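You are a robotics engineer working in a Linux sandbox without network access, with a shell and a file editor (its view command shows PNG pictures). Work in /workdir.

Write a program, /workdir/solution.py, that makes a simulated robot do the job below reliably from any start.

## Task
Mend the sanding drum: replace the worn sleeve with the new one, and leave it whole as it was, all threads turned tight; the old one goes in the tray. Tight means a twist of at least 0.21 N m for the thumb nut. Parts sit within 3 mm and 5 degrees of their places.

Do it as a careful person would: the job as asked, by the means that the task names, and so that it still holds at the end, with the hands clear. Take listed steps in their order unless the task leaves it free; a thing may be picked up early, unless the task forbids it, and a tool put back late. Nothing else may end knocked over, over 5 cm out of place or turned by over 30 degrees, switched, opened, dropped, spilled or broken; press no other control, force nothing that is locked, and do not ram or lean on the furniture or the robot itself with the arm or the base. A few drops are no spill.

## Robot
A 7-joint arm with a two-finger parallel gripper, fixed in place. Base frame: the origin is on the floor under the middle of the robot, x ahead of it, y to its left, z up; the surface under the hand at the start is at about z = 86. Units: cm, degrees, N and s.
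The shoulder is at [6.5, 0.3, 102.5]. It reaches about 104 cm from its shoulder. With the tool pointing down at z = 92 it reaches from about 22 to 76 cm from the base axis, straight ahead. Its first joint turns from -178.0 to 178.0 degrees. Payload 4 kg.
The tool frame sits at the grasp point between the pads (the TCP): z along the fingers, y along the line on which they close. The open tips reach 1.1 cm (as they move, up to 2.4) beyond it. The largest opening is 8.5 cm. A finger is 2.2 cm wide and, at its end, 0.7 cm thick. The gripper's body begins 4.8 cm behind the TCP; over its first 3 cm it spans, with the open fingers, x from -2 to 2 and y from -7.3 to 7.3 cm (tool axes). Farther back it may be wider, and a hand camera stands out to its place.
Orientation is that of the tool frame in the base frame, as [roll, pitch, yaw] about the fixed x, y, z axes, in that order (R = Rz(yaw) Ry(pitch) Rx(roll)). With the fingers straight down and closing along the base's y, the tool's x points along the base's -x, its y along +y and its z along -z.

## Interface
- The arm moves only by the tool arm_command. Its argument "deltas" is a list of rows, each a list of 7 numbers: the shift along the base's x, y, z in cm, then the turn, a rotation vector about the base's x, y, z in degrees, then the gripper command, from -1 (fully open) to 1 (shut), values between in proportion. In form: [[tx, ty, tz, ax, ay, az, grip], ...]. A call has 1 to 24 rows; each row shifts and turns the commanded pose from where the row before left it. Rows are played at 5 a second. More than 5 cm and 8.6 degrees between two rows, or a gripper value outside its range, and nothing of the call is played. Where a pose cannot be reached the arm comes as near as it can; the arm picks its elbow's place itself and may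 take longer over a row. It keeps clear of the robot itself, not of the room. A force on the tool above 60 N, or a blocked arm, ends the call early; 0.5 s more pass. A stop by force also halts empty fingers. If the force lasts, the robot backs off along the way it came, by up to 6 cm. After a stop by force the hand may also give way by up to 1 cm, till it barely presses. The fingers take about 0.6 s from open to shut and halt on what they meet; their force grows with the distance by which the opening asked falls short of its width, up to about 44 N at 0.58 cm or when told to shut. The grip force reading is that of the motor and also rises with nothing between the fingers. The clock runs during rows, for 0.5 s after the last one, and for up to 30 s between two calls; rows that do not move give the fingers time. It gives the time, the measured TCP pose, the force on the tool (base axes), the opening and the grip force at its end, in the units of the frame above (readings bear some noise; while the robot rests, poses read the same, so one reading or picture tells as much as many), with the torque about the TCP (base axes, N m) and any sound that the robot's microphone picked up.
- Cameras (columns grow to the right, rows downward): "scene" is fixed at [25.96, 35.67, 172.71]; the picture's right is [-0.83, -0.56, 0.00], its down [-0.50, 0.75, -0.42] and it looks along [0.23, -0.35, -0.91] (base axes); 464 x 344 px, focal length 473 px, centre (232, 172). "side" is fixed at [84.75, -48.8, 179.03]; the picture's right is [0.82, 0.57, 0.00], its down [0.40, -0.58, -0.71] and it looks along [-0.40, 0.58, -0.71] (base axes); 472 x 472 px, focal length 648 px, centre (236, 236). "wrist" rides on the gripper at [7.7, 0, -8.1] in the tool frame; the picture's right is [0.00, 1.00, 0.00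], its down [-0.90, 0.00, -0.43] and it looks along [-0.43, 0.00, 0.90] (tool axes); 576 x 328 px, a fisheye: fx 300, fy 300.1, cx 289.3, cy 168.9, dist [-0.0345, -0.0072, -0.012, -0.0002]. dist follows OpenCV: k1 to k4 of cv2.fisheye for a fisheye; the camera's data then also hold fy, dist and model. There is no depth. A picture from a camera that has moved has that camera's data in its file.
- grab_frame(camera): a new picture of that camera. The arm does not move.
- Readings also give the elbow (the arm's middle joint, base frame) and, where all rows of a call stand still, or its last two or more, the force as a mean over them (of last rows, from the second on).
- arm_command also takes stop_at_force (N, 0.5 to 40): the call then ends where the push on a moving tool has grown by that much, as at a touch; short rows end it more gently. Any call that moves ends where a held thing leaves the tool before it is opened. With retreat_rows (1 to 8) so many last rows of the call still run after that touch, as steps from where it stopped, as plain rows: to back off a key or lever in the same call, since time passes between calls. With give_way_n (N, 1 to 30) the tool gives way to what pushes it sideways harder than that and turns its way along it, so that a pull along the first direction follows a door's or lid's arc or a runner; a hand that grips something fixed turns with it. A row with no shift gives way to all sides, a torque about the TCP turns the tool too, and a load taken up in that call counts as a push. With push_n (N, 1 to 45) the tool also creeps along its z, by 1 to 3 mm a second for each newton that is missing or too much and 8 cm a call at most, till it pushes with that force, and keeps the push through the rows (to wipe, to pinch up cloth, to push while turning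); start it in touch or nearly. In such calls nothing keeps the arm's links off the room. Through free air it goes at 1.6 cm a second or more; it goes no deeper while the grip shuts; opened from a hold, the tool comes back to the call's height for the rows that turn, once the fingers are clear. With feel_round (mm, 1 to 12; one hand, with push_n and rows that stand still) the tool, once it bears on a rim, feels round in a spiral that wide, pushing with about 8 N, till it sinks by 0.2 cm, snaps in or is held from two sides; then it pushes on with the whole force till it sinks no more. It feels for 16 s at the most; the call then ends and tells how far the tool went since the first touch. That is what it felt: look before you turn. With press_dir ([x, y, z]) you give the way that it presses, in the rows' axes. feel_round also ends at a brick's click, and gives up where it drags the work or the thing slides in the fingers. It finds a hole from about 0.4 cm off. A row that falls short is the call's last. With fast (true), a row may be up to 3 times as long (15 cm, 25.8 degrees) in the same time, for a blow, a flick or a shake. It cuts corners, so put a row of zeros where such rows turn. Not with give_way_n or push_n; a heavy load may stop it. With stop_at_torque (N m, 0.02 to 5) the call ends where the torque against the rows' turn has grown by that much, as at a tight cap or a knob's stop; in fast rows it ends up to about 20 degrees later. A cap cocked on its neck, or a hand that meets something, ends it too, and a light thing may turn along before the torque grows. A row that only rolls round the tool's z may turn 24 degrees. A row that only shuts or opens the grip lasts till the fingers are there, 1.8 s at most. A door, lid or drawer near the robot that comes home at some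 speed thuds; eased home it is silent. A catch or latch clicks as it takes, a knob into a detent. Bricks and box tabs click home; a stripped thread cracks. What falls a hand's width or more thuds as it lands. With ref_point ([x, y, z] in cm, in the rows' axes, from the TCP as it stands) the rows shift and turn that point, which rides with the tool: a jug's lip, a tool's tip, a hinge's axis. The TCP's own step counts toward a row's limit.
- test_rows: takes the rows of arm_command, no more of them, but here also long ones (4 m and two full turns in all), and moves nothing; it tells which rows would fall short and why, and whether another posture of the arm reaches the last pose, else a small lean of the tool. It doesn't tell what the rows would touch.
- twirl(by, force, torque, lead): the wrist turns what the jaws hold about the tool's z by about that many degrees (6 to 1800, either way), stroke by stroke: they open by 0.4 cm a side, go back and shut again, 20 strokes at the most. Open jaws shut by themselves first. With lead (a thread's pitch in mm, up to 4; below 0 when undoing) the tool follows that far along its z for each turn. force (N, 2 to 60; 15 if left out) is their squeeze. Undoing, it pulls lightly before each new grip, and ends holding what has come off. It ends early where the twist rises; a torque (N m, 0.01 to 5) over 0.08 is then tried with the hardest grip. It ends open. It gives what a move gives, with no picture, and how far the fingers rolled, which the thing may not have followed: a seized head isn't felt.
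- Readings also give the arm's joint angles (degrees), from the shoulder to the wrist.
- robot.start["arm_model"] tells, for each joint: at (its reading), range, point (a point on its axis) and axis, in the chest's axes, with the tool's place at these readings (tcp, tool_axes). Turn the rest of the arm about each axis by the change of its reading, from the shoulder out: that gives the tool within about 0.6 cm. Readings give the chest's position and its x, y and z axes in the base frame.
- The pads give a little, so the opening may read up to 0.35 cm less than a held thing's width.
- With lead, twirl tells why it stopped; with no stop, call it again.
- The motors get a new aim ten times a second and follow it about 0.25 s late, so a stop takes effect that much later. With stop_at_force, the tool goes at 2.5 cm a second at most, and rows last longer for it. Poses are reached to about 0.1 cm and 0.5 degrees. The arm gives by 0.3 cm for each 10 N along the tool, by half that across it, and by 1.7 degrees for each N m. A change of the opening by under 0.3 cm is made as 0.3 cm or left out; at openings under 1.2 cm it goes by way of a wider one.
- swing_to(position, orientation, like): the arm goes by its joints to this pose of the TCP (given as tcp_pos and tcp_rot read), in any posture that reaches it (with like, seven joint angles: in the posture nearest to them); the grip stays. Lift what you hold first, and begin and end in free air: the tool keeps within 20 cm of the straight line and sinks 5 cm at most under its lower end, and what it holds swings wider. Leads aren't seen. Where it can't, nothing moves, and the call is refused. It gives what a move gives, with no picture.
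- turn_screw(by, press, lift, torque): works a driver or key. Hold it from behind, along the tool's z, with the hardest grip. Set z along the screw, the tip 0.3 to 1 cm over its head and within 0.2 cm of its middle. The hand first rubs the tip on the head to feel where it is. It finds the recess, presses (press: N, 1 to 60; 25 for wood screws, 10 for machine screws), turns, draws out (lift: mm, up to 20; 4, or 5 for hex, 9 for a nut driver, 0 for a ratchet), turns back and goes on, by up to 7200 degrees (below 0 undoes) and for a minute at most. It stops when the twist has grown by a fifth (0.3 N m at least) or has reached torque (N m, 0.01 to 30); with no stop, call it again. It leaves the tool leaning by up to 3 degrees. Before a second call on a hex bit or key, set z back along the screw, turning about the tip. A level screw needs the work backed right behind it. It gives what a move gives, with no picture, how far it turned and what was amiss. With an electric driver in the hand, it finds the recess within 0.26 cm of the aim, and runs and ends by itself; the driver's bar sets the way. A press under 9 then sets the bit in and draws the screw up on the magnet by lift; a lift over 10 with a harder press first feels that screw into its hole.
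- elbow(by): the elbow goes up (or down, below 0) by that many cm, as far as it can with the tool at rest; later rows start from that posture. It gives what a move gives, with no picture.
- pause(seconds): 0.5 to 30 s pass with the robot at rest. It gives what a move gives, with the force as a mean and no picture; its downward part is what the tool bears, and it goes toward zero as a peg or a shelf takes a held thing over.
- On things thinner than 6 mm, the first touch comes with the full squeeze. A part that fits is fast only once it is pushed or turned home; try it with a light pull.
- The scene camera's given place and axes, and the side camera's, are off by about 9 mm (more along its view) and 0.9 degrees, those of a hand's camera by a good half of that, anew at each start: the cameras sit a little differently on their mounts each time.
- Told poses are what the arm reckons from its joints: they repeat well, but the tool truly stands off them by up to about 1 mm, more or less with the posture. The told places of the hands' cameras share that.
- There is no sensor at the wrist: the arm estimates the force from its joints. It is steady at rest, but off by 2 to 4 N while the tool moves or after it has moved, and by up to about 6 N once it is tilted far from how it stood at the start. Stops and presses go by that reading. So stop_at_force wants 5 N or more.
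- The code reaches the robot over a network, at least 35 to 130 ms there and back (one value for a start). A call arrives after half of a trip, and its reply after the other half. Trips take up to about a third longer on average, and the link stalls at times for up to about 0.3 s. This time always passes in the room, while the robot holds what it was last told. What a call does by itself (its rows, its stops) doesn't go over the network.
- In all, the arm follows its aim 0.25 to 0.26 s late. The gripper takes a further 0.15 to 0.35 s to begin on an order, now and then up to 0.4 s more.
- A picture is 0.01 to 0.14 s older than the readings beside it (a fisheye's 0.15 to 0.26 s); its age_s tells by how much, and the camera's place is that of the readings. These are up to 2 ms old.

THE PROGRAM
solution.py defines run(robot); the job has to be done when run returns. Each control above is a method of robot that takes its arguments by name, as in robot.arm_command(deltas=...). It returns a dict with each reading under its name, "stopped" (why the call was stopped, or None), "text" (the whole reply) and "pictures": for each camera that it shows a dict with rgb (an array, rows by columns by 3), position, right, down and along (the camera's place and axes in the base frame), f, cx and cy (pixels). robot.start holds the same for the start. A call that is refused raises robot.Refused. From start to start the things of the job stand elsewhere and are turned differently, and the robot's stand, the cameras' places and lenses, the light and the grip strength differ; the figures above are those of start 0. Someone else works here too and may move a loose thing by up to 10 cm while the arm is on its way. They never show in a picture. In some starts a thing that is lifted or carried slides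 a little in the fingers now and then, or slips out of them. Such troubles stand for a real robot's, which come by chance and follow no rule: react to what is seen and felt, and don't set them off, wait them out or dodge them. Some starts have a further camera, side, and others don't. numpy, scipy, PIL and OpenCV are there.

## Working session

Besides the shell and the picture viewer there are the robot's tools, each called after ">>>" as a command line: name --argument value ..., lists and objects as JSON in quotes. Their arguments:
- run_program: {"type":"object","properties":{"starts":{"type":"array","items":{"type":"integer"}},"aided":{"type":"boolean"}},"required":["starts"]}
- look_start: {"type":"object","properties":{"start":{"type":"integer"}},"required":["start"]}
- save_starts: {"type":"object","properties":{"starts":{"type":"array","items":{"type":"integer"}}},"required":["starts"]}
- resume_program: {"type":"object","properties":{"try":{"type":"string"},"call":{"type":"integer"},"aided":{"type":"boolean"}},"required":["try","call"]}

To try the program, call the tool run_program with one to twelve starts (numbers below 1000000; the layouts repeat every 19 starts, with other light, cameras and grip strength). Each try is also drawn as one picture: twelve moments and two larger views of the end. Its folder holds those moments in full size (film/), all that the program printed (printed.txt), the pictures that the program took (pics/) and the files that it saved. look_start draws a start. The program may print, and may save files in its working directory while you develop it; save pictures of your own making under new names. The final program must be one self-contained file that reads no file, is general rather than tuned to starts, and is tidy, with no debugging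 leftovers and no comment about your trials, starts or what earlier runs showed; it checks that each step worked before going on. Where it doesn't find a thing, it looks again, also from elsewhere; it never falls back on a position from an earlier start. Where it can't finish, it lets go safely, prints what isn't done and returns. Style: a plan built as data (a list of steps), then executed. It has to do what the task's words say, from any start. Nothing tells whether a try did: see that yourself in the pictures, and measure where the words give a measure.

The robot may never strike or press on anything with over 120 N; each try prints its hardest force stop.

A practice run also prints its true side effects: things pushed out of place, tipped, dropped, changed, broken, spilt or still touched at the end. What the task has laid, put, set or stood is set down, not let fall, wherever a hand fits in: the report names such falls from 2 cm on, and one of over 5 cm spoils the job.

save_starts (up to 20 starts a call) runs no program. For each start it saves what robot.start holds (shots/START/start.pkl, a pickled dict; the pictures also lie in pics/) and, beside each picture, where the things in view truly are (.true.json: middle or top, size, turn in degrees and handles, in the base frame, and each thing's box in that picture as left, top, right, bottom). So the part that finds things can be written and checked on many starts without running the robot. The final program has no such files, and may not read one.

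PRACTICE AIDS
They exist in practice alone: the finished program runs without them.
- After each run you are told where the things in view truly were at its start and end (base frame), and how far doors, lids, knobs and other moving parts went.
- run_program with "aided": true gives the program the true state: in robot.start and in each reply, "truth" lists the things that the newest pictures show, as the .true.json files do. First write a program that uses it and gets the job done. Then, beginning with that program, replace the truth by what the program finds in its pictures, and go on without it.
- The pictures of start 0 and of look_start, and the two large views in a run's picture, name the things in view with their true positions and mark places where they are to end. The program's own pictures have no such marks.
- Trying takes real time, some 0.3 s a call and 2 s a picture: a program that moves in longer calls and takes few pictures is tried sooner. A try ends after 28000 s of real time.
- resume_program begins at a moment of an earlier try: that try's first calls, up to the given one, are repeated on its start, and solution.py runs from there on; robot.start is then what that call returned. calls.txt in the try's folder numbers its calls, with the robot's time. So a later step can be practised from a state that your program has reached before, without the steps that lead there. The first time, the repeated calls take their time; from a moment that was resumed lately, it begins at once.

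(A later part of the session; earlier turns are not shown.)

```bash
cd /workdir; wc -l src/*.py; cat build.sh; cat src/d_job.py
```

```text
  145 src/a_parts.py
  449 src/b_vision.py
  222 src/c_arm.py
  796 src/d_job.py
 1612 total
#!/bin/bash
cd /workdir
if [ "$1" = final ]; then cat src/[a-d]_*.py | grep -v '^\s*log(' > solution.py
else cat src/[a-d]_*.py dev/hooks.py $1 > solution.py; fi
python3 -c "import ast;ast.parse(open('solution.py').read())"
# --------------------------------------------------------------------------------------- the job

STROKE = 240                        # how far the hand turns the nut with one grip
STROKES = 15                        # more than the thread is long
LEAD = THREAD_PITCH * STROKE / 360  # how far the nut travels in a stroke
TWIST = 1.5 * TIGHT                 # the twist that is asked for, since the wrist reads it only roughly
PLAY = 1.6                          # how much wider than a part the fingers open to get round it
HEADINGS = np.arange(-150, 151, 15)
LEANS = np.arange(-35, 76, 10)


class Job:
    """What is known about the bench, and the steps that the plan is made of."""

    def __init__(self, robot):
        self.arm = Arm(robot)
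        self.axis = None     # of the drum, as (x, y)
        self.relief = None
        self.tray = None
        self.poses = {}      # where each part that is not in the hand was last seen
        self.lost = set()    # parts that are no longer there
        self.fallen = set()  # parts that have to be stood on a free spot before they are used
        self.tried = []      # where, and at which heading, the hand has worked in vain or on a fallen part
        self.held = None
        self.in_hand = None  # the held part's pose in tool axes

    # -- getting about

    def travel(self, place, heading, lean):
        """Up, across above everything, and down to `place` if that is lower."""
        arm = self.arm
        near = apart(place, arm.place) < 1.2 and abs(heading - arm.heading) < 5 and abs(lean - arm.lean) < 3
        arm.rise(place[2] if near else TRAVEL)
        above = np.array([*place[:2], max(place[2], arm.aim[0][2] if near else TRAVEL)])
        stopped = arm.glide(above, heading, lean)
        halfway = arm.shoulder + 46 * bearing(arm.azimuth(place)) + 8 * UP
        for turn_round in arm.glide, arm.swing:
            if stopped == "out of reach":
                arm.glide(halfway, arm.heading, 0)
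                turn_round(halfway, heading, 0)
                stopped = arm.glide(above, heading, lean)
        if stopped:
            raise Trouble(f"the arm did not arrive ({stopped})")
        if place[2] < above[2] - 0.2 and arm.lower(place[2], force=12):
            raise Trouble("something is in the way")

    def vantage(self, xy, height=38.0):
        """A pose from which the camera looks straight down on xy, or as near to that as the arm gets.

        A held part would hide xy, so with one the hand keeps off to the drum's side.
        """
        arm = self.arm
        ahead = arm.azimuth(xy)
        heading = ahead + (np.copysign(90, ahead - arm.azimuth(self.axis)) if self.held else 0)
        place = np.array([*xy[:2], BENCH + height - 10.6]) - (12.5 if self.held else 3.5) * bearing(heading)
        toward = 1 if apart(place, arm.shoulder) < 50 else -1
        for _ in range(50):
            if arm.reaches(place, attitude(heading, 25).apply(UP)):
                break
            place = place + toward * bearing(ahead)
        return place, heading, 25

    def overview(self, xy, height=38.0):
        self.travel(*self.vantage(xy, height))
        view = self.arm.look()
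        if self.relief:
            self.relief.add(view)
        return view

    def sweep(self):
        """Places to look down on that cover the bench before the arm, from the middle outward."""
        fan = [(52, 15), (42, 15), (62, 15), (55, 40), (55, -10), (42, 45), (42, -20), (66, 35), (66, -10),
               (55, 70), (55, -45)]
        return [(self.arm.shoulder + radius * bearing(azimuth))[:2] for radius, azimuth in fan]

    def on_drum(self, part):
        pose = self.poses.get(part)
        return bool(pose) and apart(pose.foot, self.axis) < 0.6 and pose.foot[2] > BLOCK_TOP + 0.5 and pose.tilt < 6

    def heights(self, without=None):
        """A map of how high things stand, with the known ones entered as they are."""
        heights, grid = self.relief.heights(), self.relief.grid
        loose = {part: pose for part, pose in self.poses.items() if part not in self.lost and not self.on_drum(part)}
        heights[self.relief.off_bench() & (apart(grid, self.by_drum(-22, 3)) < 14)] = BENCH  # between arm and bench
        heights[(apart(grid, self.axis) < 7.5) & (heights > BLOCK_TOP)] = BLOCK_TOP
        for part, pose in loose.items():
            under = apart(grid, part.middle(pose)) < part.radius + 0.8
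            heights[under] = np.minimum(heights[under], round(part.lowest(pose), 1))
        if self.tray:
            depth = self.tray.depth(grid)
            heights[(depth > -2.5) & (heights > BENCH) | (depth > -0.3)] = TRAY_RIM
            heights[depth > 0.7] = TRAY_FLOOR
        for part, pose in loose.items():
            if part is not without:
                middle = part.middle(pose)
                heights[apart(grid, middle) < part.radius + 0.3] = 2 * middle[2] - part.lowest(pose)
        heights[apart(grid, self.axis) < PLATE.radius + 0.2] = DRUM_TOP + 0.4
        heights[apart(grid, self.axis) < NUT.radius + 0.2] = NUT.seat + NUT.height
        return heights

    def wary(self, heights):
        """The same map with a margin round everything, and with whatever may overhang."""
        return ndimage.maximum_filter(np.where(self.relief.overhung(), np.maximum(heights, TRAVEL), heights), 5)

    def room(self, heights, points):
        """How high each point is above what stands under it on the bench."""
        cells = np.round((points[:, :2] - self.relief.grid[0, 0, :2]) / Relief.STEP).astype(int)
        under = heights[tuple(np.clip(cells, 0, len(heights) - 1).T)]
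        return np.where(under > TRAY_FLOOR, np.clip(points[:, 2] - under, -2, 0.4), 0.4)

    def roomiest(self, part, gap, options):
        """Of options (cost, place, heading, lean, ...), the one that is best for its room round the hand.

        The fingertips may come down where the map is in doubt, since they go by touch; the rest may not.
        """
        arm = self.arm
        heights = self.heights(without=part)
        wary = self.wary(heights)
        shape = hand_shape(gap)
        tips, camera = shape[:, 2] > -1, shape[:, 0] > 5
        best, most = None, -np.inf
        for cost, *option in options:
            place, heading, lean = option[:3]
            turn = attitude(heading, lean).as_matrix()
            if not arm.gets_down_to(place, turn[:, 2]):
                continue
            points = place + shape @ turn.T
            room, margin = self.room(heights, points), self.room(wary, points)
            if room[~tips].min() < -0.8 or np.any(room[apart(points, self.axis) < WORN.radius] < 0):
                continue
            score = (2 * room.min() + 15 * room[tips].mean() + 0.5 * margin[~camera].min() + margin[camera].mean()
                     - cost - 0.002 * abs(heading - arm.azimuth(place)) - 0.002 * abs(heading - arm.heading))
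            if score > most:
                best, most = option, score
        if best is None:
            raise Trouble(f"there is no room for the hand at the {part.name}")
        return best

    def reluctance(self, xy, heading):
        """A cost for each time that the hand has already tried the same there."""
        return 3 * sum(apart(place, xy) < 2 and abs(wrapped(2 * (heading - old))) < 40 for place, old in self.tried)

    def opening(self, part):
        """How wide the fingers open to get round the part."""
        if part in self.fallen:
            return min(np.hypot(2 * part.radius, part.height) + 1.3, OPEN)
        return part.width + PLAY

    def grips_for(self, part, pose):
        """Ways (cost, heading, lean, pose) to take the part: from above, or so that it can be turned upright."""
        ahead = self.arm.azimuth(pose.foot)
        for way in part.readings(pose):
            for heading in ahead + HEADINGS:
                for lean in (0, 8, 16, 24, 32):
                    regrip = lean > 0 and part is NUT and part not in self.fallen
                    yield 0.04 * lean + 3 * regrip + (0 if way.stands else 10), heading, lean, way
            if way.stands:
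                continue
            along = wrapped(np.degrees(np.arctan2(way.axis[1], way.axis[0])) + np.array([0, 180]), ahead)
            for heading in ahead + HEADINGS if way.tilt > 160 else np.clip(along, ahead - 168, ahead + 168):
                for lean in LEANS[:-1]:
                    needed = wrapped(lean + way.pitch(heading), 20)
                    release = np.clip(needed, LEANS[0], LEANS[-1])
                    yield (lean ** 2 + release ** 2) / 5000 + 0.08 * abs(needed - release), heading, lean, way

    def best_grip(self, part, pose):
        """The tool's place, heading and lean for taking the part, and the pose in which that grip reads it."""
        options = []
        for cost, heading, lean, way in self.grips_for(part, pose):
            place = grip_place(part, way, heading, lean)
            cost += self.reluctance(pose.foot, heading)
            options += [(cost + 2.5 * abs(shift), place + shift * bearing(heading), heading, lean, way)
                        for shift in (0, -0.6, 0.6)]
        return self.roomiest(part, self.opening(part), options)

    # -- finding things

    def find_drum(self):
        """Finds the thumb nut, then views it all round to fix both the drum's axis and the camera's mounting."""
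        arm = self.arm
        arm.swing(*self.vantage(self.sweep()[0]))
        arm.fingers(OPEN)
        for xy in self.sweep():
            far = self.overview(xy)
            seen = spot(far, NUT, NUT.seat, xy, 26)
            if seen:
                above = self.overview(seen[1].foot)
                seen = spot_roughly(above, NUT, NUT.seat, seen[1].foot, 3)
            if seen and seen[0] > 0.65:
                break
        else:
            raise Trouble("the drum is not in sight")
        guess = upright(seen[1].foot, NUT.seat).foot
        heading = arm.azimuth(guess)
        views, poses = [], []
        for turn, clear, aside in [(0, 6.5, 0), (-90, 6.5, 0), (-90, 3.8, 0), (0, 3.8, -4), (0, 3.8, 4),
                                   (90, 3.8, 0), (90, 6.5, 0), (0, 3.8, 0)]:
            arm.go(guess + (NUT.height + clear) * UP + aside * bearing(heading + 90), heading + turn)
            view = arm.look()
            seen = spot_roughly(view, NUT, NUT.seat, guess, 3)
            if seen:
                views.append(view)
                poses.append(seen[1])
        if len(views) < 6:
            raise Trouble("the thumb nut was not made out from close by")
        mount, axis, misfit = calibrate(views, poses)
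        if misfit > 0.04:
            raise Trouble("the views of the thumb nut do not agree")
        arm.mount, self.axis, self.relief = mount, axis, Relief(axis)
        for view in [far, above, *views]:
            view.remount(mount)
            self.relief.add(view)
        self.poses = {part: upright(axis, part.seat) for part in (NUT, COLLAR, PLATE, WORN)}

    def by_drum(self, beyond, left):
        """A place near the drum, as the arm sees it."""
        ahead = self.arm.azimuth(self.axis)
        return self.axis + (beyond * bearing(ahead) + left * bearing(ahead + 90))[:2]

    def survey(self):
        """Learns what stands round the drum, and finds the tray and the new sleeve."""
        near = [self.by_drum(*offset) for offset in ((0, -13), (-17, -22), (-20, 8), (0, 15))]
        for index, xy in enumerate(near + self.sweep()):
            view = self.overview(xy)
            if index < len(near) - 1:
                continue
            self.tray = spot_tray(view, xy, 26) or self.tray
            sleeve = spot(view, NEW, BENCH, xy, 28)
            if sleeve:
                self.poses[NEW] = sleeve[1]
            if self.tray and NEW in self.poses:
                return
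        raise Trouble("the tray or the new sleeve is not in sight")

    def find_tray(self):
        """Ends with a view of the tray from above."""
        for xy in [self.tray.middle, *self.sweep()]:
            tray = spot_tray(self.overview(xy), xy, 24)
            if tray and apart(tray.middle, xy) > 4:
                tray = spot_tray(self.overview(tray.middle), tray.middle, 12)
            if tray:
                self.tray = tray
                return
            self.park()
        raise Trouble("the tray is not in sight")

    def doubt(self, part, pose):
        """How much less likely it is the part, for lying where something else of its colour may be."""
        xy = part.middle(pose)
        if apart(xy, self.axis) < WORN.radius + 0.3 and xy[2] < DRUM_TOP:
            return 1.0
        if apart(xy, self.axis) < 6.5:
            return 0.0
        if self.tray.depth(xy) > -1.5:
            return 0.15 * (part is NUT)
        return 0.15 * (not self.relief.was_bare(xy, part.radius + 1))

    def sight(self, view, part, xy, reach):
        """The loose part's likeliest pose near xy, whatever it rests on and however it lies; or None."""
        floor = TRAY_FLOOR if self.tray.depth(xy) > 0 else BENCH

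        def ways():
            if part not in self.fallen:
                yield rests_near(view, part, floor, xy, reach, (0,))
            yield rests_near(view, part, floor, xy, reach, part.rests)
            for ledge, radius in (BLOCK_TOP, 6.5), (DRUM_TOP + 0.4, 3):
                if part.bore < 1 and apart(xy, self.axis) < reach + radius:
                    area = (xy, reach) if reach < radius else (self.axis, radius)
                    yield [(score, pose) for score, pose in rests_near(view, part, ledge, *area, part.rests)
                           if 2 < apart(part.middle(pose), self.axis) < radius]
            if part in self.fallen:
                if part.bore > 1 and apart(xy, self.axis) < reach + part.radius:
                    yield caught_on_spindle(view, part, self.axis)
                yield propped_near(view, part, xy, reach)

        found = []
        for way in ways():
            found += [(score - self.doubt(part, pose), pose) for score, pose in way]
            if likeliest(found, 0.72 if part in self.fallen else 0.6):
                break
        score, pose = likeliest(found, 0.42 if reach > 15 or part is NUT else 0.48) or (0, None)
        log("sight", part.name, reach, score, pose and (part.middle(pose), round(pose.tilt), round(np.degrees(np.arctan2(*pose.axis[1::-1])))))
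        return pose

    def look_on_drum(self, part):
        """The part's pose if it is on the drum, at any height; else None. Ends with the hand above the drum."""
        poses = [upright(self.axis, z) for z in np.arange(part.seat - 0.3, SPINDLE_TOP + 0.1, 0.1)]
        for turn in (0, 75, -75):
< truncated lines 300-470 >
...at the gripped nut, and gives whether it came along."""
        arm = self.arm
        start = arm.place
        arm.move(arm.aim[0] + 1.2 * UP, pace=0.25, stop_at_force=10)
        return arm.place[2] > start[2] + 0.4

    def unscrew(self, pose):
        arm, foot = self.arm, pose.foot[2]
        self.reach_round(NUT, pose)
        for _ in range(STROKES):
            self.grip_nut(foot, -STROKE / 2)
            self.stroke(1, pull=0.15)
            foot = min(foot + LEAD, THREAD_START)
            if foot > THREAD_START - 0.15 and self.comes_free():
                arm.rise(arm.place[2] + 1, pace=0.5)
                gripped = upright(arm.place, arm.place[2] - NUT.tips - tip_reach(NUT.width))
                self.carry(NUT, fit(arm.look(), NUT, gripped, [UP]))
                return
        raise Trouble("the thumb nut does not come off")

    def pull_off(self, part, pose):
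        """Draws a part up off the spindle, with a little turning where it drags."""
        arm = self.arm
        self.reach_round(part, pose)
        self.close_on(part, pose)
        free, heading = arm.aim[0] + (SPINDLE_TOP + 0.8 - pose.foot[2]) * UP, arm.heading
        for turn in (0, 12, -12, 12, -12, 12):
            stopped = arm.move(free, heading + turn, pace=0.4, stop_at_force=20)
            if not stopped or not arm.grips:
                return
        arm.lower(grip_place(part, pose, 0, 0)[2], force=10)
        self.let_go()
        raise Trouble(f"the {part.name} did not come off the spindle")

    def pick_up(self, part, pose):
        arm = self.arm
        place, heading, lean, pose = self.best_grip(part, pose)
        log("grip", place, heading, lean, pose.tilt)
        arm.fingers(self.opening(part))
        self.travel(place + 6 * UP, heading, lean)
        self.tried.append((pose.foot, heading))
        if arm.lower(place[2], pace=0.4):
            if arm.place[2] > place[2] + 0.6 or part not in self.fallen:
                raise Trouble(f"the fingers do not get round the {part.name}")
            arm.go(arm.aim[0] + 0.15 * UP)
        if part not in self.fallen:
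            seen = spot(arm.look(), part, pose.foot[2], pose.foot, 1.0)
            if not seen or apart(seen[1].foot, pose.foot) > 0.4:
                raise Trouble(f"the {part.name} is no longer where it was")
            pose = seen[1]
        self.close_on(part, pose)
        arm.rise(arm.place[2] + 1.5, pace=0.7)
        self.relief.bare = self.relief.bare | (apart(self.relief.grid, part.middle(pose)) < part.radius + 2)
        if part not in self.fallen:
            self.tried.pop()

    def fetch(self, part):
        """Gets the part into the hand, from wherever it is."""
        if self.held is None:
            pose = self.locate(part)
            if not self.on_drum(part):
                self.pick_up(part, pose)
            elif part is NUT:
                self.unscrew(pose)
            else:
                self.pull_off(part, pose)
        self.check_hold()

    def take(self, part):
        """Gets the part squarely into the hand; till it is, it is stood on a free spot and taken anew."""
        for _ in range(6):
            self.fetch(part)
            if self.held_squarely():
                return
            self.set_down(self.free_spots(part))
        raise Trouble(f"the {part.name} does not come to lie squarely in the hand")

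    # -- putting things down

    def free_spots(self, part):
        """Bare stretches of bench with room for the part, as (cost, place); those just seen bare come first."""
        arm, grid, heights = self.arm, self.relief.grid, self.heights()
        to_drum, to_arm = apart(grid, self.axis), apart(grid, arm.shoulder)
        off_bench = self.relief.off_bench()
        empty = (heights <= BENCH) & ~off_bench
        clear, once_clear = (ndimage.distance_transform_edt(e) * Relief.STEP for e in (empty & self.relief.bare, empty))
        bulky = ndimage.binary_opening(self.wary(heights) > BENCH + 8, np.ones((18, 18)))
        to_brink = ndimage.distance_transform_edt(~(bulky | off_bench)) * Relief.STEP
        under_arm = np.array([*arm.shoulder[:2], BENCH])
        plumb = max(r for r in range(30, 90) if arm.gets_down_to(under_arm + r * bearing(0), -UP))
        awkward = (0.12 * abs(to_drum - 12) + 0.25 * np.maximum(abs(to_arm - 48) - 8, 0) + 4 * (to_arm > plumb)
                   - 0.3 * np.minimum(to_brink, 10))

        def costs(radius):
            sure, unsure = (np.where((room > radius + 1) & (to_drum > 9), -np.minimum(room - radius, 4.5), np.inf)
                            for room in (clear, once_clear))
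            return awkward + np.minimum(sure, unsure + 8)

        def cheapest(cost):
            return grid[np.unravel_index(cost.argmin(), cost.shape)]

        if part is not PLATE and self.on_drum(PLATE) and self.on_drum(WORN):
            clear = np.minimum(clear, apart(grid, cheapest(costs(PLATE.radius))) - PLATE.radius)
        cost, spots = costs(part.radius), []
        while np.isfinite(cost.min()) and len(spots) < 40:
            spots.append((cost.min(), cheapest(cost)))
            cost[apart(grid, spots[-1][1]) < 2.5] = np.inf
        return spots

    def standing_place(self, spot, heading, lean):
        """The TCP's place when the held part, or else the hand, touches the floor at `spot`; and the part's gap."""
        turn = attitude(heading, lean)
        pose = Pose(turn.apply(self.in_hand.foot), turn.apply(self.in_hand.axis))
        shape = hand_shape(self.arm.gap)
        hand = np.min(turn.apply(shape)[:, 2] - 0.5 * (shape[:, 2] < 0))
        part = self.held.lowest(pose)
        return spot - [*self.held.middle(pose)[:2], min(part, hand)], max(part - hand, 0)

    def set_down(self, spots):
        """Stands the held part on the best of these spots, by touch, as upright as the hand can lean."""
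        arm, part = self.arm, self.held
        needed = self.upright_lean()
        leans = [needed] if -4 <= needed < 40 else sorted(LEANS, key=lambda lean: abs(lean - needed))[:3]
        options = []
        for lean in leans:
            offset, gap = self.standing_place(np.zeros(3), 0, lean)
            for cost, spot in spots if gap < 1.5 else []:
                for heading in arm.azimuth(spot) + HEADINGS:
                    place = spot + Rotation.from_euler("z", heading, degrees=True).apply(offset)
                    extra = 0.3 * abs(lean - needed) + gap + self.reluctance(spot, heading)
                    options.append((cost + extra, place, heading, lean, spot))
        place, heading, lean, spot = self.roomiest(part, arm.gap + PLAY, options)
        log("spot", spot, heading, lean, needed)
        self.tried.append((spot, heading))
        self.travel(place + 3.5 * UP, heading, lean)
        self.check_hold()
        if len(leans) == 1:
            lean = np.clip(self.upright_lean(), lean - 10, lean + 10)
        place, _ = self.standing_place(spot, heading, lean)
        doubt = 2.0 if part in self.fallen else 0.7
        arm.go(np.array([*place[:2], max(arm.aim[0][2], place[2] + doubt)]), heading, lean, pace=1.0)
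        if not arm.lower(place[2] - doubt - 0.5, force=6, pace=0.25) or arm.place[2] > place[2] + doubt:
            raise Trouble(f"the {part.name} did not come to rest")
        self.let_go()
        self.tried.pop()
        self.fallen.discard(part)
        self.poses[part] = upright(part.middle(self.poses[part]), spot[2])
        arm.rise(arm.place[2] + 6, pace=1.0)

    def set_aside(self, part):
        if self.held is None:
            self.overview(self.by_drum(-11, 0))
        self.fetch(part)
        self.set_down(self.free_spots(part))
        self.locate(part)

    def in_tray(self, part):
        self.find_tray()
        if self.on_drum(part):
            return False
        seen = spot(self.arm.view, part, TRAY_FLOOR, self.tray.middle, 4, part.rests)
        log("in tray", seen and seen[0])
        if seen and self.tray.depth(part.middle(seen[1])) > part.radius - 0.5:
            self.poses[part] = seen[1]
            self.lost.discard(part)
            self.fallen.discard(part)
            return True
        return False

    def put_in_tray(self, part):
        if self.held or part in self.fallen:
            self.find_tray()
            with suppress(Trouble):  # if it has fallen into the tray and can't be had, it may stay there
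                self.take(part)
            self.take_stock()
        if self.held or not self.in_tray(part):
            self.take(part)
            self.set_down([(0, np.array([*self.tray.middle, TRAY_FLOOR]))])
            if not self.in_tray(part):
                raise Trouble(f"the {part.name} is not in the tray")

    # -- putting it together

    def hold_over_spindle(self, heading, z):
        """Holds the part upright over the spindle with its foot at z."""
        arm = self.arm
        lean = self.upright_lean()
        if abs(lean - arm.lean) < 2:
            lean = arm.lean
        arm.go_exactly(np.array([*self.axis, z]) - attitude(heading, lean).apply(self.in_hand.foot), heading, lean)

    def thread_on(self, part, heading):
        """Lowers the held part onto the spindle till it bears."""
        arm = self.arm
        mouth = DRUM_TOP if part.bore > 1 else SPINDLE_TOP
        self.travel(np.array([*self.axis, TRAVEL]), heading, arm.lean)
        self.check_hold()
        for feel in (False, False, True, True):
            for _ in range(3):
                if not self.held_squarely():
                    raise Trouble(f"the {part.name} has turned in the fingers")
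                self.hold_over_spindle(heading, mouth + 0.7)
                pose = self.check_hold()
                if apart(pose.foot, self.axis) < 0.09 and abs(pose.pitch(heading)) < 2.5:
                    break
            hang = self.carried().foot[2] - arm.place[2]
            arm.lower(part.seat - 0.5 - hang, force=7, pace=0.25)
            log("threaded", part.name, arm.place[2] + hang)
            if feel and arm.place[2] + hang > mouth - 0.18:
                arm.play([[0] * 6] * 3, push_n=8, feel_round=3, press_dir=[0, 0, -1])
                arm.lower(part.seat - 0.5 - hang, force=7, pace=0.25)
                log("felt", arm.place[2] + hang)
            if arm.place[2] + hang < mouth - (0.18 if part is NUT else 0.8):
                return
            pose = self.check_hold()
            ray = unit(pose.foot - arm.view.eye)
            self.carry(part, Pose(pose.foot + ray * (mouth - pose.foot[2]) / ray[2], pose.axis))
            log("borne", self.carried().foot)
            arm.rise(arm.place[2] + 0.8, pace=0.5)
        raise Trouble(f"the {part.name} does not go onto the spindle")

    def put_on(self, part):
        arm = self.arm
        self.take(part)
        self.thread_on(part, arm.azimuth(self.axis))
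        if self.carried().foot[2] > part.seat + 0.2:
            arm.lower(arm.place[2] + part.seat - 0.5 - self.carried().foot[2], force=18, pace=0.2)
        self.let_go()
        pose = self.look_on_drum(part)
        if pose is None or pose.foot[2] > part.seat:
            raise Trouble(f"the {part.name} is not seated")
        self.poses[part] = pose

    def start_nut(self):
        """Sets the nut on the spindle and gives it its first turn."""
        self.take(NUT)
        self.thread_on(NUT, self.arm.azimuth(self.axis) + STROKE / 2)
        self.stroke(-1, push_n=6)
        if self.comes_free():
            raise Trouble("the thread of the thumb nut has not caught")
        self.let_go()
        self.poses[NUT] = upright(self.axis, THREAD_START - LEAD)

    def run_down(self, foot):
        """Spins the nut down its thread till the twist rises or it must have come home."""
        for _ in range(STROKES):
            self.grip_nut(max(foot, NUT.seat), STROKE / 2)
            foot -= LEAD
            if self.stroke(-1, stop_at_torque=TWIST) or foot < NUT.seat - 4 * LEAD:
                break
        self.arm.fingers(NUT.width + PLAY)

    def resists(self):
        """Turns the seated nut slowly with a new grip, and gives whether the twist rose as it should."""
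        arm = self.arm
        self.grip_nut(NUT.seat, 30)
        stopped = arm.roll(arm.azimuth(self.axis) - 30, step=3, stop_at_torque=TWIST)
        arm.fingers(NUT.width + PLAY)
        return "torque" in (stopped or "")

    def tighten(self):
        """Turns the nut till it is seen on its seat and twice running is felt to be tight."""
        for _ in range(4):
            pose = self.look_on_drum(NUT)
            if pose is None:
                self.start_nut()
                continue
            self.poses[NUT] = pose
            self.reach_round(NUT, pose)
            if pose.foot[2] == NUT.seat and self.resists() and self.resists():
                return
            self.run_down(pose.foot[2])
        raise Trouble("the thumb nut is not screwed home")

    # -- ending

    def stand_clear(self):
        self.overview(self.axis)

    def put_down_here(self):
        if self.held:
            self.arm.lower(BENCH, force=6)
            self.let_go()

    def park(self):
        if self.held:
            self.set_down(self.free_spots(self.held))

    def lift_hand(self):
        self.arm.rise(TRAVEL)


# The plan: what each step is to bring about, the method that does it, and the part it is done to.
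PLAN = [
    ("find the drum", Job.find_drum),
    ("find the tray and the new sleeve", Job.survey),
    ("take off the thumb nut", Job.set_aside, NUT),
    ("take off the blue collar", Job.set_aside, COLLAR),
    ("take off the pressure plate", Job.set_aside, PLATE),
    ("put the worn sleeve in the tray", Job.put_in_tray, WORN),
    ("put on the new sleeve", Job.put_on, NEW),
    ("put back the pressure plate", Job.put_on, PLATE),
    ("put back the blue collar", Job.put_on, COLLAR),
    ("start the thumb nut on its thread", Job.start_nut),
    ("turn the thumb nut tight", Job.tighten),
    ("see that the worn sleeve is still in the tray", Job.put_in_tray, WORN),
    ("stand clear", Job.stand_clear),
]
# What is done instead of the rest of the plan when a step cannot be finished.
RETREAT = [
    ("set down what is held", Job.park),
    ("let go where it is borne", Job.put_down_here),
    ("lift the hand clear", Job.lift_hand),
]
ATTEMPTS = 6


def attempt(job, robot, aim, step, *parts):
    """Tries a step till it works; gives whether it did."""
    for _ in range(ATTEMPTS):
        try:
            job.take_stock()
            step(job, *parts)
            return True
        except (Trouble, robot.Refused) as trouble:
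            print(f"{aim}: {trouble}")
    return False


def run(robot):
    job = Job(robot)
    for index, step in enumerate(PLAN):
        if not attempt(job, robot, *step):
            for last_step in RETREAT:
                attempt(job, robot, *last_step)
            print("Not done: " + "; ".join(aim for aim, *_ in PLAN[index:]))
            return
    print("The drum is mended.")
```

```bash
cd /workdir; cat src/a_parts.py src/c_arm.py
```

```text
"""Mend the sanding drum: swap its worn sleeve for the new one and put it together again.

The job is the list PLAN at the end of this file. Every step looks with the hand camera, acts,
and checks its result. Lengths are in cm, angles in degrees, forces in N, twists in N m.
"""
from contextlib import suppress
from dataclasses import dataclass

import cv2
import numpy as np
from scipy import ndimage
from scipy.optimize import least_squares
from scipy.spatial.transform import Rotation

# ------------------------------------------------------------------------------------ the things

UP = np.array([0.0, 0.0, 1.0])
LEVEL = np.eye(3)[:2]
BENCH = 86.0
BLOCK_TOP = BENCH + 2.8
DRUM_TOP = BENCH + 9.0
SPINDLE_TOP = BENCH + 12.45
TRAY_SIDE, TRAY_RIM, TRAY_FLOOR = 10.5, BENCH + 2.5, BENCH + 0.4
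THREAD_START = SPINDLE_TOP - 0.3
THREAD_PITCH = 0.125
TIGHT = 0.21


class Trouble(Exception):
    """An attempt at a step did not work out."""


def unit(v):
    return v / (np.linalg.norm(v, axis=-1, keepdims=True) + 1e-12)


def bearing(degrees):
    return np.array([np.cos(np.radians(degrees)), np.sin(np.radians(degrees)), 0.0])


def apart(a, b):
    """The level distance between places."""
    return np.linalg.norm(np.asarray(a)[..., :2] - np.asarray(b)[:2], axis=-1)


def wrapped(degrees, middle=0.0):
    """The same angle, within half a turn of `middle`."""
    return middle + (degrees - middle + 180) % 360 - 180


@dataclass
class Pose:
    """Where a part is: the middle of its foot, and the direction from foot to top."""
    foot: np.ndarray
    axis: np.ndarray

    @property
    def tilt(self):
        return np.degrees(np.arccos(np.clip(self.axis[2], -1, 1)))

    @property
    def stands(self):
        return self.tilt < 20

    def pitch(self, heading):
        """How far the top leans over toward this heading."""
        return np.degrees(np.arctan2(self.axis @ bearing(heading), self.axis[2]))


def upright(xy, z):
    return Pose(np.array([xy[0], xy[1], z], float), UP)


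@dataclass(frozen=True)
class Part:
    """A turned part: a stack of cylinders with a bore through it."""
    name: str
    tiers: tuple    # (radius, from, to) of each cylinder, measured from the foot
    bore: float     # radius of the hole
    colour: str
    rests: tuple    # the tilts at which it can lie on a level floor
    seat: float     # height of the foot when the part is in place on the drum
    tips: float     # how far above the foot the fingertips end in a grip
    squeeze: float  # how much narrower than the part the fingers are told to close

    @property
    def height(self):
        return self.tiers[-1][2]

    @property
    def radius(self):
        return max(self.tiers)[0]

    @property
    def width(self):
        """The diameter by which it is gripped while it stands upright."""
        return 2 * self.tiers[-1][0]

    @property
    def plain(self):
        """Whether it is a plain tube, which has no top of its own."""
        return len(self.tiers) == 1

    @property
    def leans(self):
        """Some tilts at which it may lean on something."""
        return (25, 55) if self.plain else (20, 40, 65, 115, 140, 160)

    def middle(self, pose):
        return pose.foot + pose.axis * self.height / 2

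    def lowest(self, pose):
        slant = np.linalg.norm(pose.axis[:2])
        return pose.foot[2] + min(at * pose.axis[2] - r * slant for r, *ends in self.tiers for at in ends)

    def resting(self, xy, floor, tilt=0, heading=0):
        """Its pose on a floor with its middle over xy, and its top tilted toward `heading`."""
        axis = np.cos(np.radians(tilt)) * UP + np.sin(np.radians(tilt)) * bearing(heading)
        foot = np.array([xy[0], xy[1], 0]) - axis * self.height / 2
        return Pose(foot + (floor - self.lowest(Pose(foot, axis))) * UP, axis)

    def readings(self, pose):
        """The ways to read a pose, since a plain tube may be taken either way up."""
        ways = [pose, Pose(pose.foot + self.height * pose.axis, -pose.axis)] if self.plain else [pose]
        return [way for way in ways if way.stands] or ways


NUT = Part("thumb nut", ((0.9, 0, 0.7), (1.57, 0.7, 1.9)), 0.42, "brass", (0, 44, 90, 180), BENCH + 11.4, 0.3, 1.0)
COLLAR = Part("blue collar", ((1.1, 0, 1.1),), 0.43, "blue", (0, 90), BENCH + 10.3, 0.2, 1.0)
PLATE = Part("pressure plate", ((2.8, 0, 0.4), (1.4, 0.4, 1.3)), 0.42, "steel", (0, 180), DRUM_TOP, 0.6, 1.0)
WORN = Part("worn sleeve", ((2.74, 0, 5.0),), 2.5, "mottled", (0, 90), BENCH + 4.0, 3.1, 0.45)
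NEW = Part("new sleeve", ((2.74, 0, 5.0),), 2.5, "red", (0, 90), BENCH + 4.0, 3.1, 0.45)


@dataclass
class Tray:
    middle: np.ndarray
    heading: float

    def depth(self, places):
        """How far inside the tray's outer wall these places lie; below zero outside it."""
        sides = np.array([bearing(self.heading), bearing(self.heading + 90)])[:, :2]
        return TRAY_SIDE / 2 - abs((np.asarray(places)[..., :2] - self.middle) @ sides.T).max(-1)


# --------------------------------------------------------------------------------------- the arm

OPEN = 8.5
TRAVEL = SPINDLE_TOP + 6.8  # at this height whatever the hand holds clears the spindle
GIVE = 0.03                 # how far the arm gives along the tool for each newton
ELBOW_LOW = BENCH + 38      # an elbow below this is raised, to keep the upper arm off tall things


def attitude(heading, lean):
    """The tool pointing down with its camera toward `heading`; `lean` swings the fingers toward that side."""
    return Rotation.from_euler("ZYX", [heading, -lean, 180], degrees=True)


def tip_reach(gap):
    """How far the fingertips stand beyond the TCP; they swing on their links as they close."""
    return np.sqrt(5.715 ** 2 - (gap / 2 - 0.55) ** 2) - 3.25


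def hand_shape(gap):
    """Points on the outside of the fingers, the gripper's body, the wrist and the camera, in tool axes."""
    half, tip = gap / 2, tip_reach(gap)
    finger = [(x, half + out, tip - back) for x in (0, 1.1) for out, back in ((0, 0), (0.7, 0), (1.1, 1), (1.5, 2))]
    knuckle = max(6.2, half + 3.1)
    body = [(1.6, half + 2.7, tip - 4), (0, half + 2.7, tip - 4), (2, max(5.5, half + 3.1), -4.8), (2, 3.5, -4.8),
            (2, 0, -4.8), (2, knuckle, -6.3), (0, knuckle, -6.3), (2, knuckle, -7.8), (4, 3.5, -7.8)]
    wrist = [(4 if z > -13 else 4.7) * bearing(turn) + z * UP for turn in (0, 45, 90) for z in np.arange(-7.8, -33, -3)]
    camera = [(x, y, -6.3) for x in (6, 8, 10) for y in (-2, 0, 2)]
    mirrored = [(sx * x, sy * y, z) for x, y, z in finger + body + wrist for sx in (-1, 1) for sy in (-1, 1)]
    return np.array(mirrored + camera)


def grip_place(part, pose, heading, lean):
    """Where the TCP has to be for the pads to take the part, with the fingertips clear of what it rests on."""
    if pose.stands:
        anchor, lowest = pose.foot + (part.tips + 0.7) * UP, pose.foot[2] + part.tips
    else:
        anchor, lowest = pose.foot + np.mean(max(part.tiers)[1:]) * pose.axis, part.lowest(pose) + 0.2
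    fingers = attitude(heading, lean).apply(UP)
    tips = anchor + 0.7 * fingers
    tips[2] = max(tips[2], lowest + 1.1 * abs(np.sin(np.radians(lean))))
    return tips - tip_reach(part.width if pose.stands else 2 * part.radius) * fingers


class Arm:
    """Moves to absolute poses. Keeps the newest reading, and `aim`, the pose that the robot is told to hold."""

    def __init__(self, robot):
        self.robot = robot
        self.mount = np.zeros(6)
        self.took(robot.start)
        self.asked_gap = self.gap
        model, chest = robot.start["arm_model"], np.array(robot.start["chest position"])
        joints = np.array(model["point"])
        self.shoulder = chest + [*joints[0, :2], joints[1, 2]]
        self.upper, self.fore = np.linalg.norm(joints[[3, 5]] - joints[[1, 3]], axis=1)
        self.hand = np.linalg.norm(model["tcp"] - joints[5])

    def took(self, reply):
        self.reply = reply
        self.place = np.array(reply["tcp_pos"], float)
        self.turn = Rotation.from_euler("xyz", reply["tcp_rot"], degrees=True)
        self.gap = reply["finger_gap"]
        self.aim = self.place, self.turn
        return reply

    @property
    def heading(self):
        """Counted on from the arm's own direction, as far as the wrist is wound."""
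        return wrapped(self.aim[1].as_euler("ZYX", degrees=True)[0],
                       self.azimuth(self.place) + self.reply["joint angles"][6])

    @property
    def lean(self):
        return -self.aim[1].as_euler("ZYX", degrees=True)[1]

    @property
    def grips(self):
        return self.reply["gripper_force"] > 5

    def azimuth(self, place):
        return np.degrees(np.arctan2(place[1] - self.shoulder[1], place[0] - self.shoulder[0]))

    def reaches(self, place, fingers):
        """Whether the arm, elbow up, gets there with the fingers pointing that way and room left in its joints."""
        wrist = place - self.hand * fingers - self.shoulder
        span = np.linalg.norm(wrist)
        if not 0.45 < span / (self.upper + self.fore) < 0.985:
            return False
        dip = np.arccos((self.fore ** 2 + span ** 2 - self.upper ** 2) / (2 * self.fore * span))
        rise = np.arcsin(wrist[2] / span) - dip
        forearm = np.cos(rise) * unit(wrist * [1, 1, 0]) + np.sin(rise) * UP
        return forearm @ fingers > np.cos(np.radians(110))

    def gets_down_to(self, place, fingers):
        return self.reaches(place, fingers) and self.reaches(np.array([*place[:2], TRAVEL]), fingers)

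    def play(self, rows, **options):
        """Plays rows of (shift, turn) with the present grip; gives why it stopped, or None."""
        grip = float(np.clip(1 - 2 * self.asked_gap / OPEN, -1, 1))
        for first in range(0, len(rows), 24):
            chunk = np.array(rows[first:first + 24], float)
            (start, turn), shift = self.aim, chunk[:, :3].sum(0)
            reply = self.took(self.robot.arm_command(deltas=[[*row, grip] for row in chunk.tolist()], **options))
            if reply["stopped"]:
                if "line" in reply["stopped"] and np.allclose(chunk[:, 3:], 0):
                    self.aim = start + unit(shift) * (unit(shift) @ (self.place - start)), self.turn
                return reply["stopped"]
            if "out of reach" in reply["text"]:
                return "out of reach"
            for row in chunk:
                turn = Rotation.from_rotvec(row[3:], degrees=True) * turn
            if (turn * self.turn.inv()).magnitude() > np.radians(2):
                turn = self.turn
            if "push_n" in options:
                self.aim = self.place - GIVE * options["push_n"] * UP, turn
            else:
                self.aim = start + shift, turn
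        return None

    def move(self, place, heading=None, lean=0, pace=3.0, **options):
        """Goes in a straight line, `pace` cm a row, then rests. Gives why it stopped, or None."""
        start, turn = self.aim
        here = np.array([self.heading, self.lean])
        there = here if heading is None else np.array([heading, lean])
        skew = (turn * attitude(*here).inv()).as_rotvec(degrees=True)
        lengths = np.linalg.norm(place - start) / pace, np.linalg.norm(there - here) / 6, np.linalg.norm(skew) / 2
        shares = np.linspace(0, 1, int(max(lengths)) + 2)
        turns = [turn if heading is None else
                 Rotation.from_rotvec((1 - share) * skew, degrees=True) * attitude(*here + share * (there - here))
                 for share in shares]
        rows = [[*(place - start) * shares[1], *(b * a.inv()).as_rotvec(degrees=True)]
                for a, b in zip(turns, turns[1:])]
        return self.play(rows + [[0] * 6] * 2, **options)

    def glide(self, place, heading, lean):
        """A long move. Where the hand leans far the elbow sinks, so it goes in legs and raises it between them."""
        here, there = np.array([*self.aim[0], self.heading, self.lean]), np.array([*place, heading, lean])
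        legs = 1 if max(lean, self.lean) < 30 else int(max(abs(there - here) / [8, 8, 8, 25, 15])) + 1
        for pose in np.linspace(here, there, legs + 1)[1:]:
            stopped = self.move(pose[:3], *pose[3:])
            if stopped:
                return stopped
            if self.reply["elbow"][2] < ELBOW_LOW:
                self.took(self.robot.elbow(by=20))
        return None

    def go(self, place, heading=None, lean=0, pace=3.0):
        """A move through free air, which has to arrive."""
        self.check_arrival(place, self.move(place, heading, lean, pace))

    def check_arrival(self, place, stopped):
        miss = np.linalg.norm(self.place - place)
        if miss > 0.3:
            self.aim = self.place, self.aim[1]
        if stopped or miss > 0.8:
            raise Trouble(f"the arm did not arrive ({stopped or 'it fell short'})")

    def go_exactly(self, place, heading, lean):
        """The joints stick on small shifts, so the last stretch is repeated from above till it ends on the spot."""
        self.go(place, heading, lean, pace=1.5)
        for _ in range(6):
            if apart(self.place, place) < 0.045:
                return
            back, down = [*0.7 * (place - self.place)[:2], 0.5, 0, 0, 0], [0, 0, -0.25, 0, 0, 0]
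            stopped = self.play([back, [0] * 6, down, down, [0] * 6])
            if stopped:
                raise Trouble(f"the arm did not arrive ({stopped})")

    def roll(self, heading, place=None, step=24, **options):
        """Turns the upright tool about its own axis, on its way to `place`. Gives why it stopped, or None."""
        start, turn = self.aim
        count = max(int(np.ceil(abs(heading - self.heading) / step)), 1)
        square = [0, 0, 0, *(attitude(self.heading, 0) * turn.inv()).as_rotvec(degrees=True)]
        row = np.array([*(np.zeros(3) if place is None else place - start), 0, 0, heading - self.heading]) / count
        return self.play([square] + [row] * count + [[0] * 6] * 2, **options)

    def at_height(self, z):
        return np.array([*self.aim[0][:2], z])

    def lower(self, z, force=8, pace=0.5):
        """Straight down to z, or till something bears. Gives whether something did."""
        goal, touched_at = self.at_height(z), None
        while stopped := self.move(goal, pace=pace, stop_at_force=force):
            if "force" not in stopped:
                raise Trouble(f"the arm did not arrive ({stopped})")
            if touched_at is not None and touched_at - self.place[2] < 0.2:
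                return True
            touched_at, pace = self.place[2], min(pace, 0.2)
        return self.place[2] > z + (0.35 if touched_at is None else 0.15)

    def rise(self, z, pace=2.0):
        """Goes up to z; at the end of its reach the hand draws in toward the shoulder on the way."""
        if self.aim[0][2] < z - 0.2:
            goal = self.at_height(z)
            stopped = self.move(goal, pace=pace)
            if stopped == "out of reach":
                goal -= 4 * bearing(self.azimuth(goal))
                stopped = self.move(goal, pace=pace)
            self.check_arrival(goal, stopped)

    def fingers(self, gap):
        if gap != self.asked_gap:
            self.asked_gap = gap
            self.play([[0] * 6] * 3)

    def swing(self, place, heading, lean):
        """Goes there by the joints, into the posture with the elbow up and the wrist unwound."""
        azimuth = self.azimuth(place)
        self.took(self.robot.swing_to(
            position=[float(v) for v in place],
            orientation=[float(v) for v in attitude(heading, lean).as_euler("xyz", degrees=True)],
            like=[float(azimuth), 20, 0, 70, 0, 70, float(heading - azimuth)]))
        self.aim = place, attitude(heading, lean)

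    def look(self):
        shape = hand_shape(self.gap)
        fingers = [self.place + self.turn.apply(shape[(shape[:, 2] > -6) & (side * shape[:, 1] > 0)])
                   for side in (-1, 1)]
        self.view = View(self.robot.grab_frame(camera="wrist")["pictures"]["wrist"], self.mount, fingers)
        return self.view
```

```bash
cd /workdir; sed -n 290,470p src/d_job.py
```

```text
            view = self.arm.look()
            scores = [likeness(view, part, pose, hollow=False) for pose in poses]
            z = fit(view, part, poses[np.argmax(scores)], [UP], reaches=(1.5, 1.5)).foot[2]
            log("on drum", part.name, max(scores), z - part.seat)
            if max(scores) > (0.58 if part.plain else 0.4):
                return upright(self.axis, part.seat if z - part.seat < (0.3 if part is NUT else 0.5) else z)
        return None

    def close_look(self, part, guess):
        """Goes above where the part would be gripped, and gives its pose if it is seen there; else None."""
        for _ in range(3):
            xy = part.middle(guess)
            self.poses[part] = guess
            self.lost.discard(part)
            try:
                place, heading, lean, _ = self.best_grip(part, upright(xy, part.lowest(guess)))
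            except Trouble:
                return None
            self.travel(place + 6 * UP, heading, lean)
            view = self.arm.look()
            guess = self.sight(view, part, xy, 1.5) or self.sight(view, part, xy, 12)
            if guess is None:
                self.tried.append((xy, heading))
            if guess is None or apart(part.middle(guess), xy) < 1:
                return guess
        return None

    def locate(self, part):
        """Looks for a part where it was last seen, then all round. Ends with the open hand above it."""
        last = self.poses[part]
        self.arm.fingers(part.width + PLAY)
        round_about = [last.foot + 11 * bearing(self.arm.azimuth(last.foot) + turn) for turn in (180, 90, -90)]

        def looks():
            if self.on_drum(part) or part in self.lost and apart(last.foot, self.axis) < 3:
                yield self.look_on_drum(part)
            elif part not in self.lost:
                yield self.close_look(part, last)
            for xy in [last.foot, *round_about, *self.sweep()]:
                self.lost.add(part)
                view = self.overview(xy, 32)
                self.tray = spot_tray(view, xy, 20) or self.tray
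                guess = self.sight(view, part, xy, 22)
                yield guess and self.close_look(part, guess)
            yield self.look_on_drum(part)

        pose = next(filter(None, looks()), None)
        self.poses[part] = pose or last
        if pose is None:
            self.lost.add(part)
            self.fallen.add(part)
            raise Trouble(f"the {part.name} is not to be seen within reach")
        self.lost.discard(part)
        if self.on_drum(part) or part.plain and pose.tilt < 1 and likeness(self.arm.view, part, pose) > 0.8:
            self.fallen.discard(part)
        elif not pose.stands:
            self.fallen.add(part)
        return pose

    # -- holding things

    def carried(self):
        """The held part's pose as it was last measured in the hand."""
        arm = self.arm
        return Pose(arm.place + arm.turn.apply(self.in_hand.foot), arm.turn.apply(self.in_hand.axis))

    def carry(self, part, pose):
        back = self.arm.turn.inv()
        self.held, self.in_hand = part, Pose(back.apply(pose.foot - self.arm.place), back.apply(pose.axis))
        self.poses.pop(part, None)

    def upright_lean(self):
        """The lean of the hand at which the held part stands upright, if leaning can bring that about."""
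        arm = self.arm
        if abs(self.in_hand.axis[1]) > 0.5:
            return arm.lean
        return wrapped(arm.lean + self.carried().pitch(arm.heading), 20)

    def pinch(self, part):
        """Closes the fingers on the part; a fallen one may be met across or by its faces."""
        arm = self.arm
        fallen = part in self.fallen
        for width in (2 * part.radius, part.height) if fallen else (part.width,):
            arm.fingers(max(width - part.squeeze, 0.5))
            if arm.grips and (fallen or abs(arm.gap - width) < 0.35):
                return
        arm.fingers(self.opening(part))
        raise Trouble(f"the fingers did not close on the {part.name}")

    def close_on(self, part, pose):
        """Grips the part, which the fingers stand round, and notes how it sits between them."""
        arm = self.arm
        self.pinch(part)
        sideways = arm.turn.apply([0, 1, 0])
        pose = Pose(pose.foot - ((part.middle(pose) - arm.place) @ sideways) * sideways, pose.axis)
        self.carry(part, pose if part in self.fallen else fit(arm.look(), part, pose, LEVEL))

    def check_hold(self):
        """Measures the held part anew, since it may have slid, and gives its pose."""
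        arm, part, pose = self.arm, self.held, self.carried()
        if not arm.grips:
            raise Trouble(f"the {part.name} has slipped out of the fingers")
        if part in self.fallen:
            return pose
        view = arm.look()
        ahead, sideways, _ = arm.turn.as_matrix().T

        def score(candidate):
            return edge_likeness(view, part, candidate)

        kept = fit(view, part, pose, [ahead, sideways], reaches=(2.5, 1.5))
        starts = [Pose(pose.foot - drop * UP + shift * ahead, pose.axis)
                  for drop in np.arange(-0.4, 2, 0.2) for shift in (-0.4, -0.2, 0, 0.2, 0.4)]
        fits = [fit(view, part, start, np.eye(3), [sideways]) for start in (pose, max(starts, key=score))]
        slid = max(fits, key=score)
        steady = np.linalg.norm(kept.foot - pose.foot) < 0.2 and score(kept) > score(slid) - 0.15
        found = kept if steady else slid
        log("hold", part.name, "steady" if steady else "SLID", score(kept), arm.turn.inv().apply(kept.foot - pose.foot), "free", score(slid), arm.turn.inv().apply(slid.foot - pose.foot), slid.pitch(arm.heading), "foot", found.foot)
        if score(found) > 0.3:
            self.carry(part, found)
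        return self.carried()

    def held_squarely(self):
        """Whether the hold is good for working at the spindle; the nut has to turn with the wrist."""
        lean = self.upright_lean()
        if self.held in self.fallen or self.held is NUT and (abs(lean) > 4 or abs(self.in_hand.foot[0]) > 0.25):
            return False
        return -4 <= lean < 40 and abs(self.arm.gap - self.held.width) < 0.4

    def let_go(self):
        part, pose = self.held, self.carried()
        self.arm.fingers(min(self.arm.gap + PLAY, OPEN))
        self.poses[part], self.held = pose, None

    def take_stock(self):
        """After trouble: notes a part that has left the hand as lost, and lets go of what is fast on the drum."""
        if self.held and not self.arm.grips:
            self.poses[self.held] = self.carried()
            self.lost.add(self.held)
            self.fallen.add(self.held)
            self.held = None
        elif self.arm.grips and not self.held:
            self.arm.fingers(min(self.arm.gap + PLAY, OPEN))

    # -- taking things

    def reach_round(self, part, pose):
        """Brings the open fingers down round a part that is on the drum."""
        arm = self.arm
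        above = pose.foot[2] + part.height + tip_reach(part.width) + 0.5
        arm.go_exactly(np.array([*self.axis, max(above, SPINDLE_TOP + 2.8)]), arm.azimuth(self.axis), 0)
        if arm.lower(grip_place(part, pose, 0, 0)[2], pace=0.4):
            raise Trouble(f"the fingers do not get round the {part.name}")

    def grip_nut(self, foot, turned):
        """Takes a new grip on the nut, whose foot is at this height, with the wrist turned that far."""
        arm = self.arm
        arm.fingers(NUT.width + 1.1)
        stopped = arm.roll(arm.azimuth(self.axis) + turned, grip_place(NUT, upright(self.axis, foot), 0, 0))
        if stopped:
            raise Trouble(f"the hand does not turn ({stopped})")
        self.pinch(NUT)

    def stroke(self, sense, pull=0.0, **options):
        """Turns the gripped nut, off the spindle (sense 1) or onto it (-1), following its thread."""
        arm = self.arm
        return arm.roll(arm.azimuth(self.axis) + sense * STROKE / 2, arm.aim[0] + (sense * LEAD + pull) * UP, **options)

    def comes_free(self):
        """Pulls lightly at the gripped nut, and gives whether it came along."""
        arm = self.arm
        start = arm.place
        arm.move(arm.aim[0] + 1.2 * UP, pace=0.25, stop_at_force=10)
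        return arm.place[2] > start[2] + 0.4

    def unscrew(self, pose):
        arm, foot = self.arm, pose.foot[2]
        self.reach_round(NUT, pose)
        for _ in range(STROKES):
            self.grip_nut(foot, -STROKE / 2)
            self.stroke(1, pull=0.15)
```

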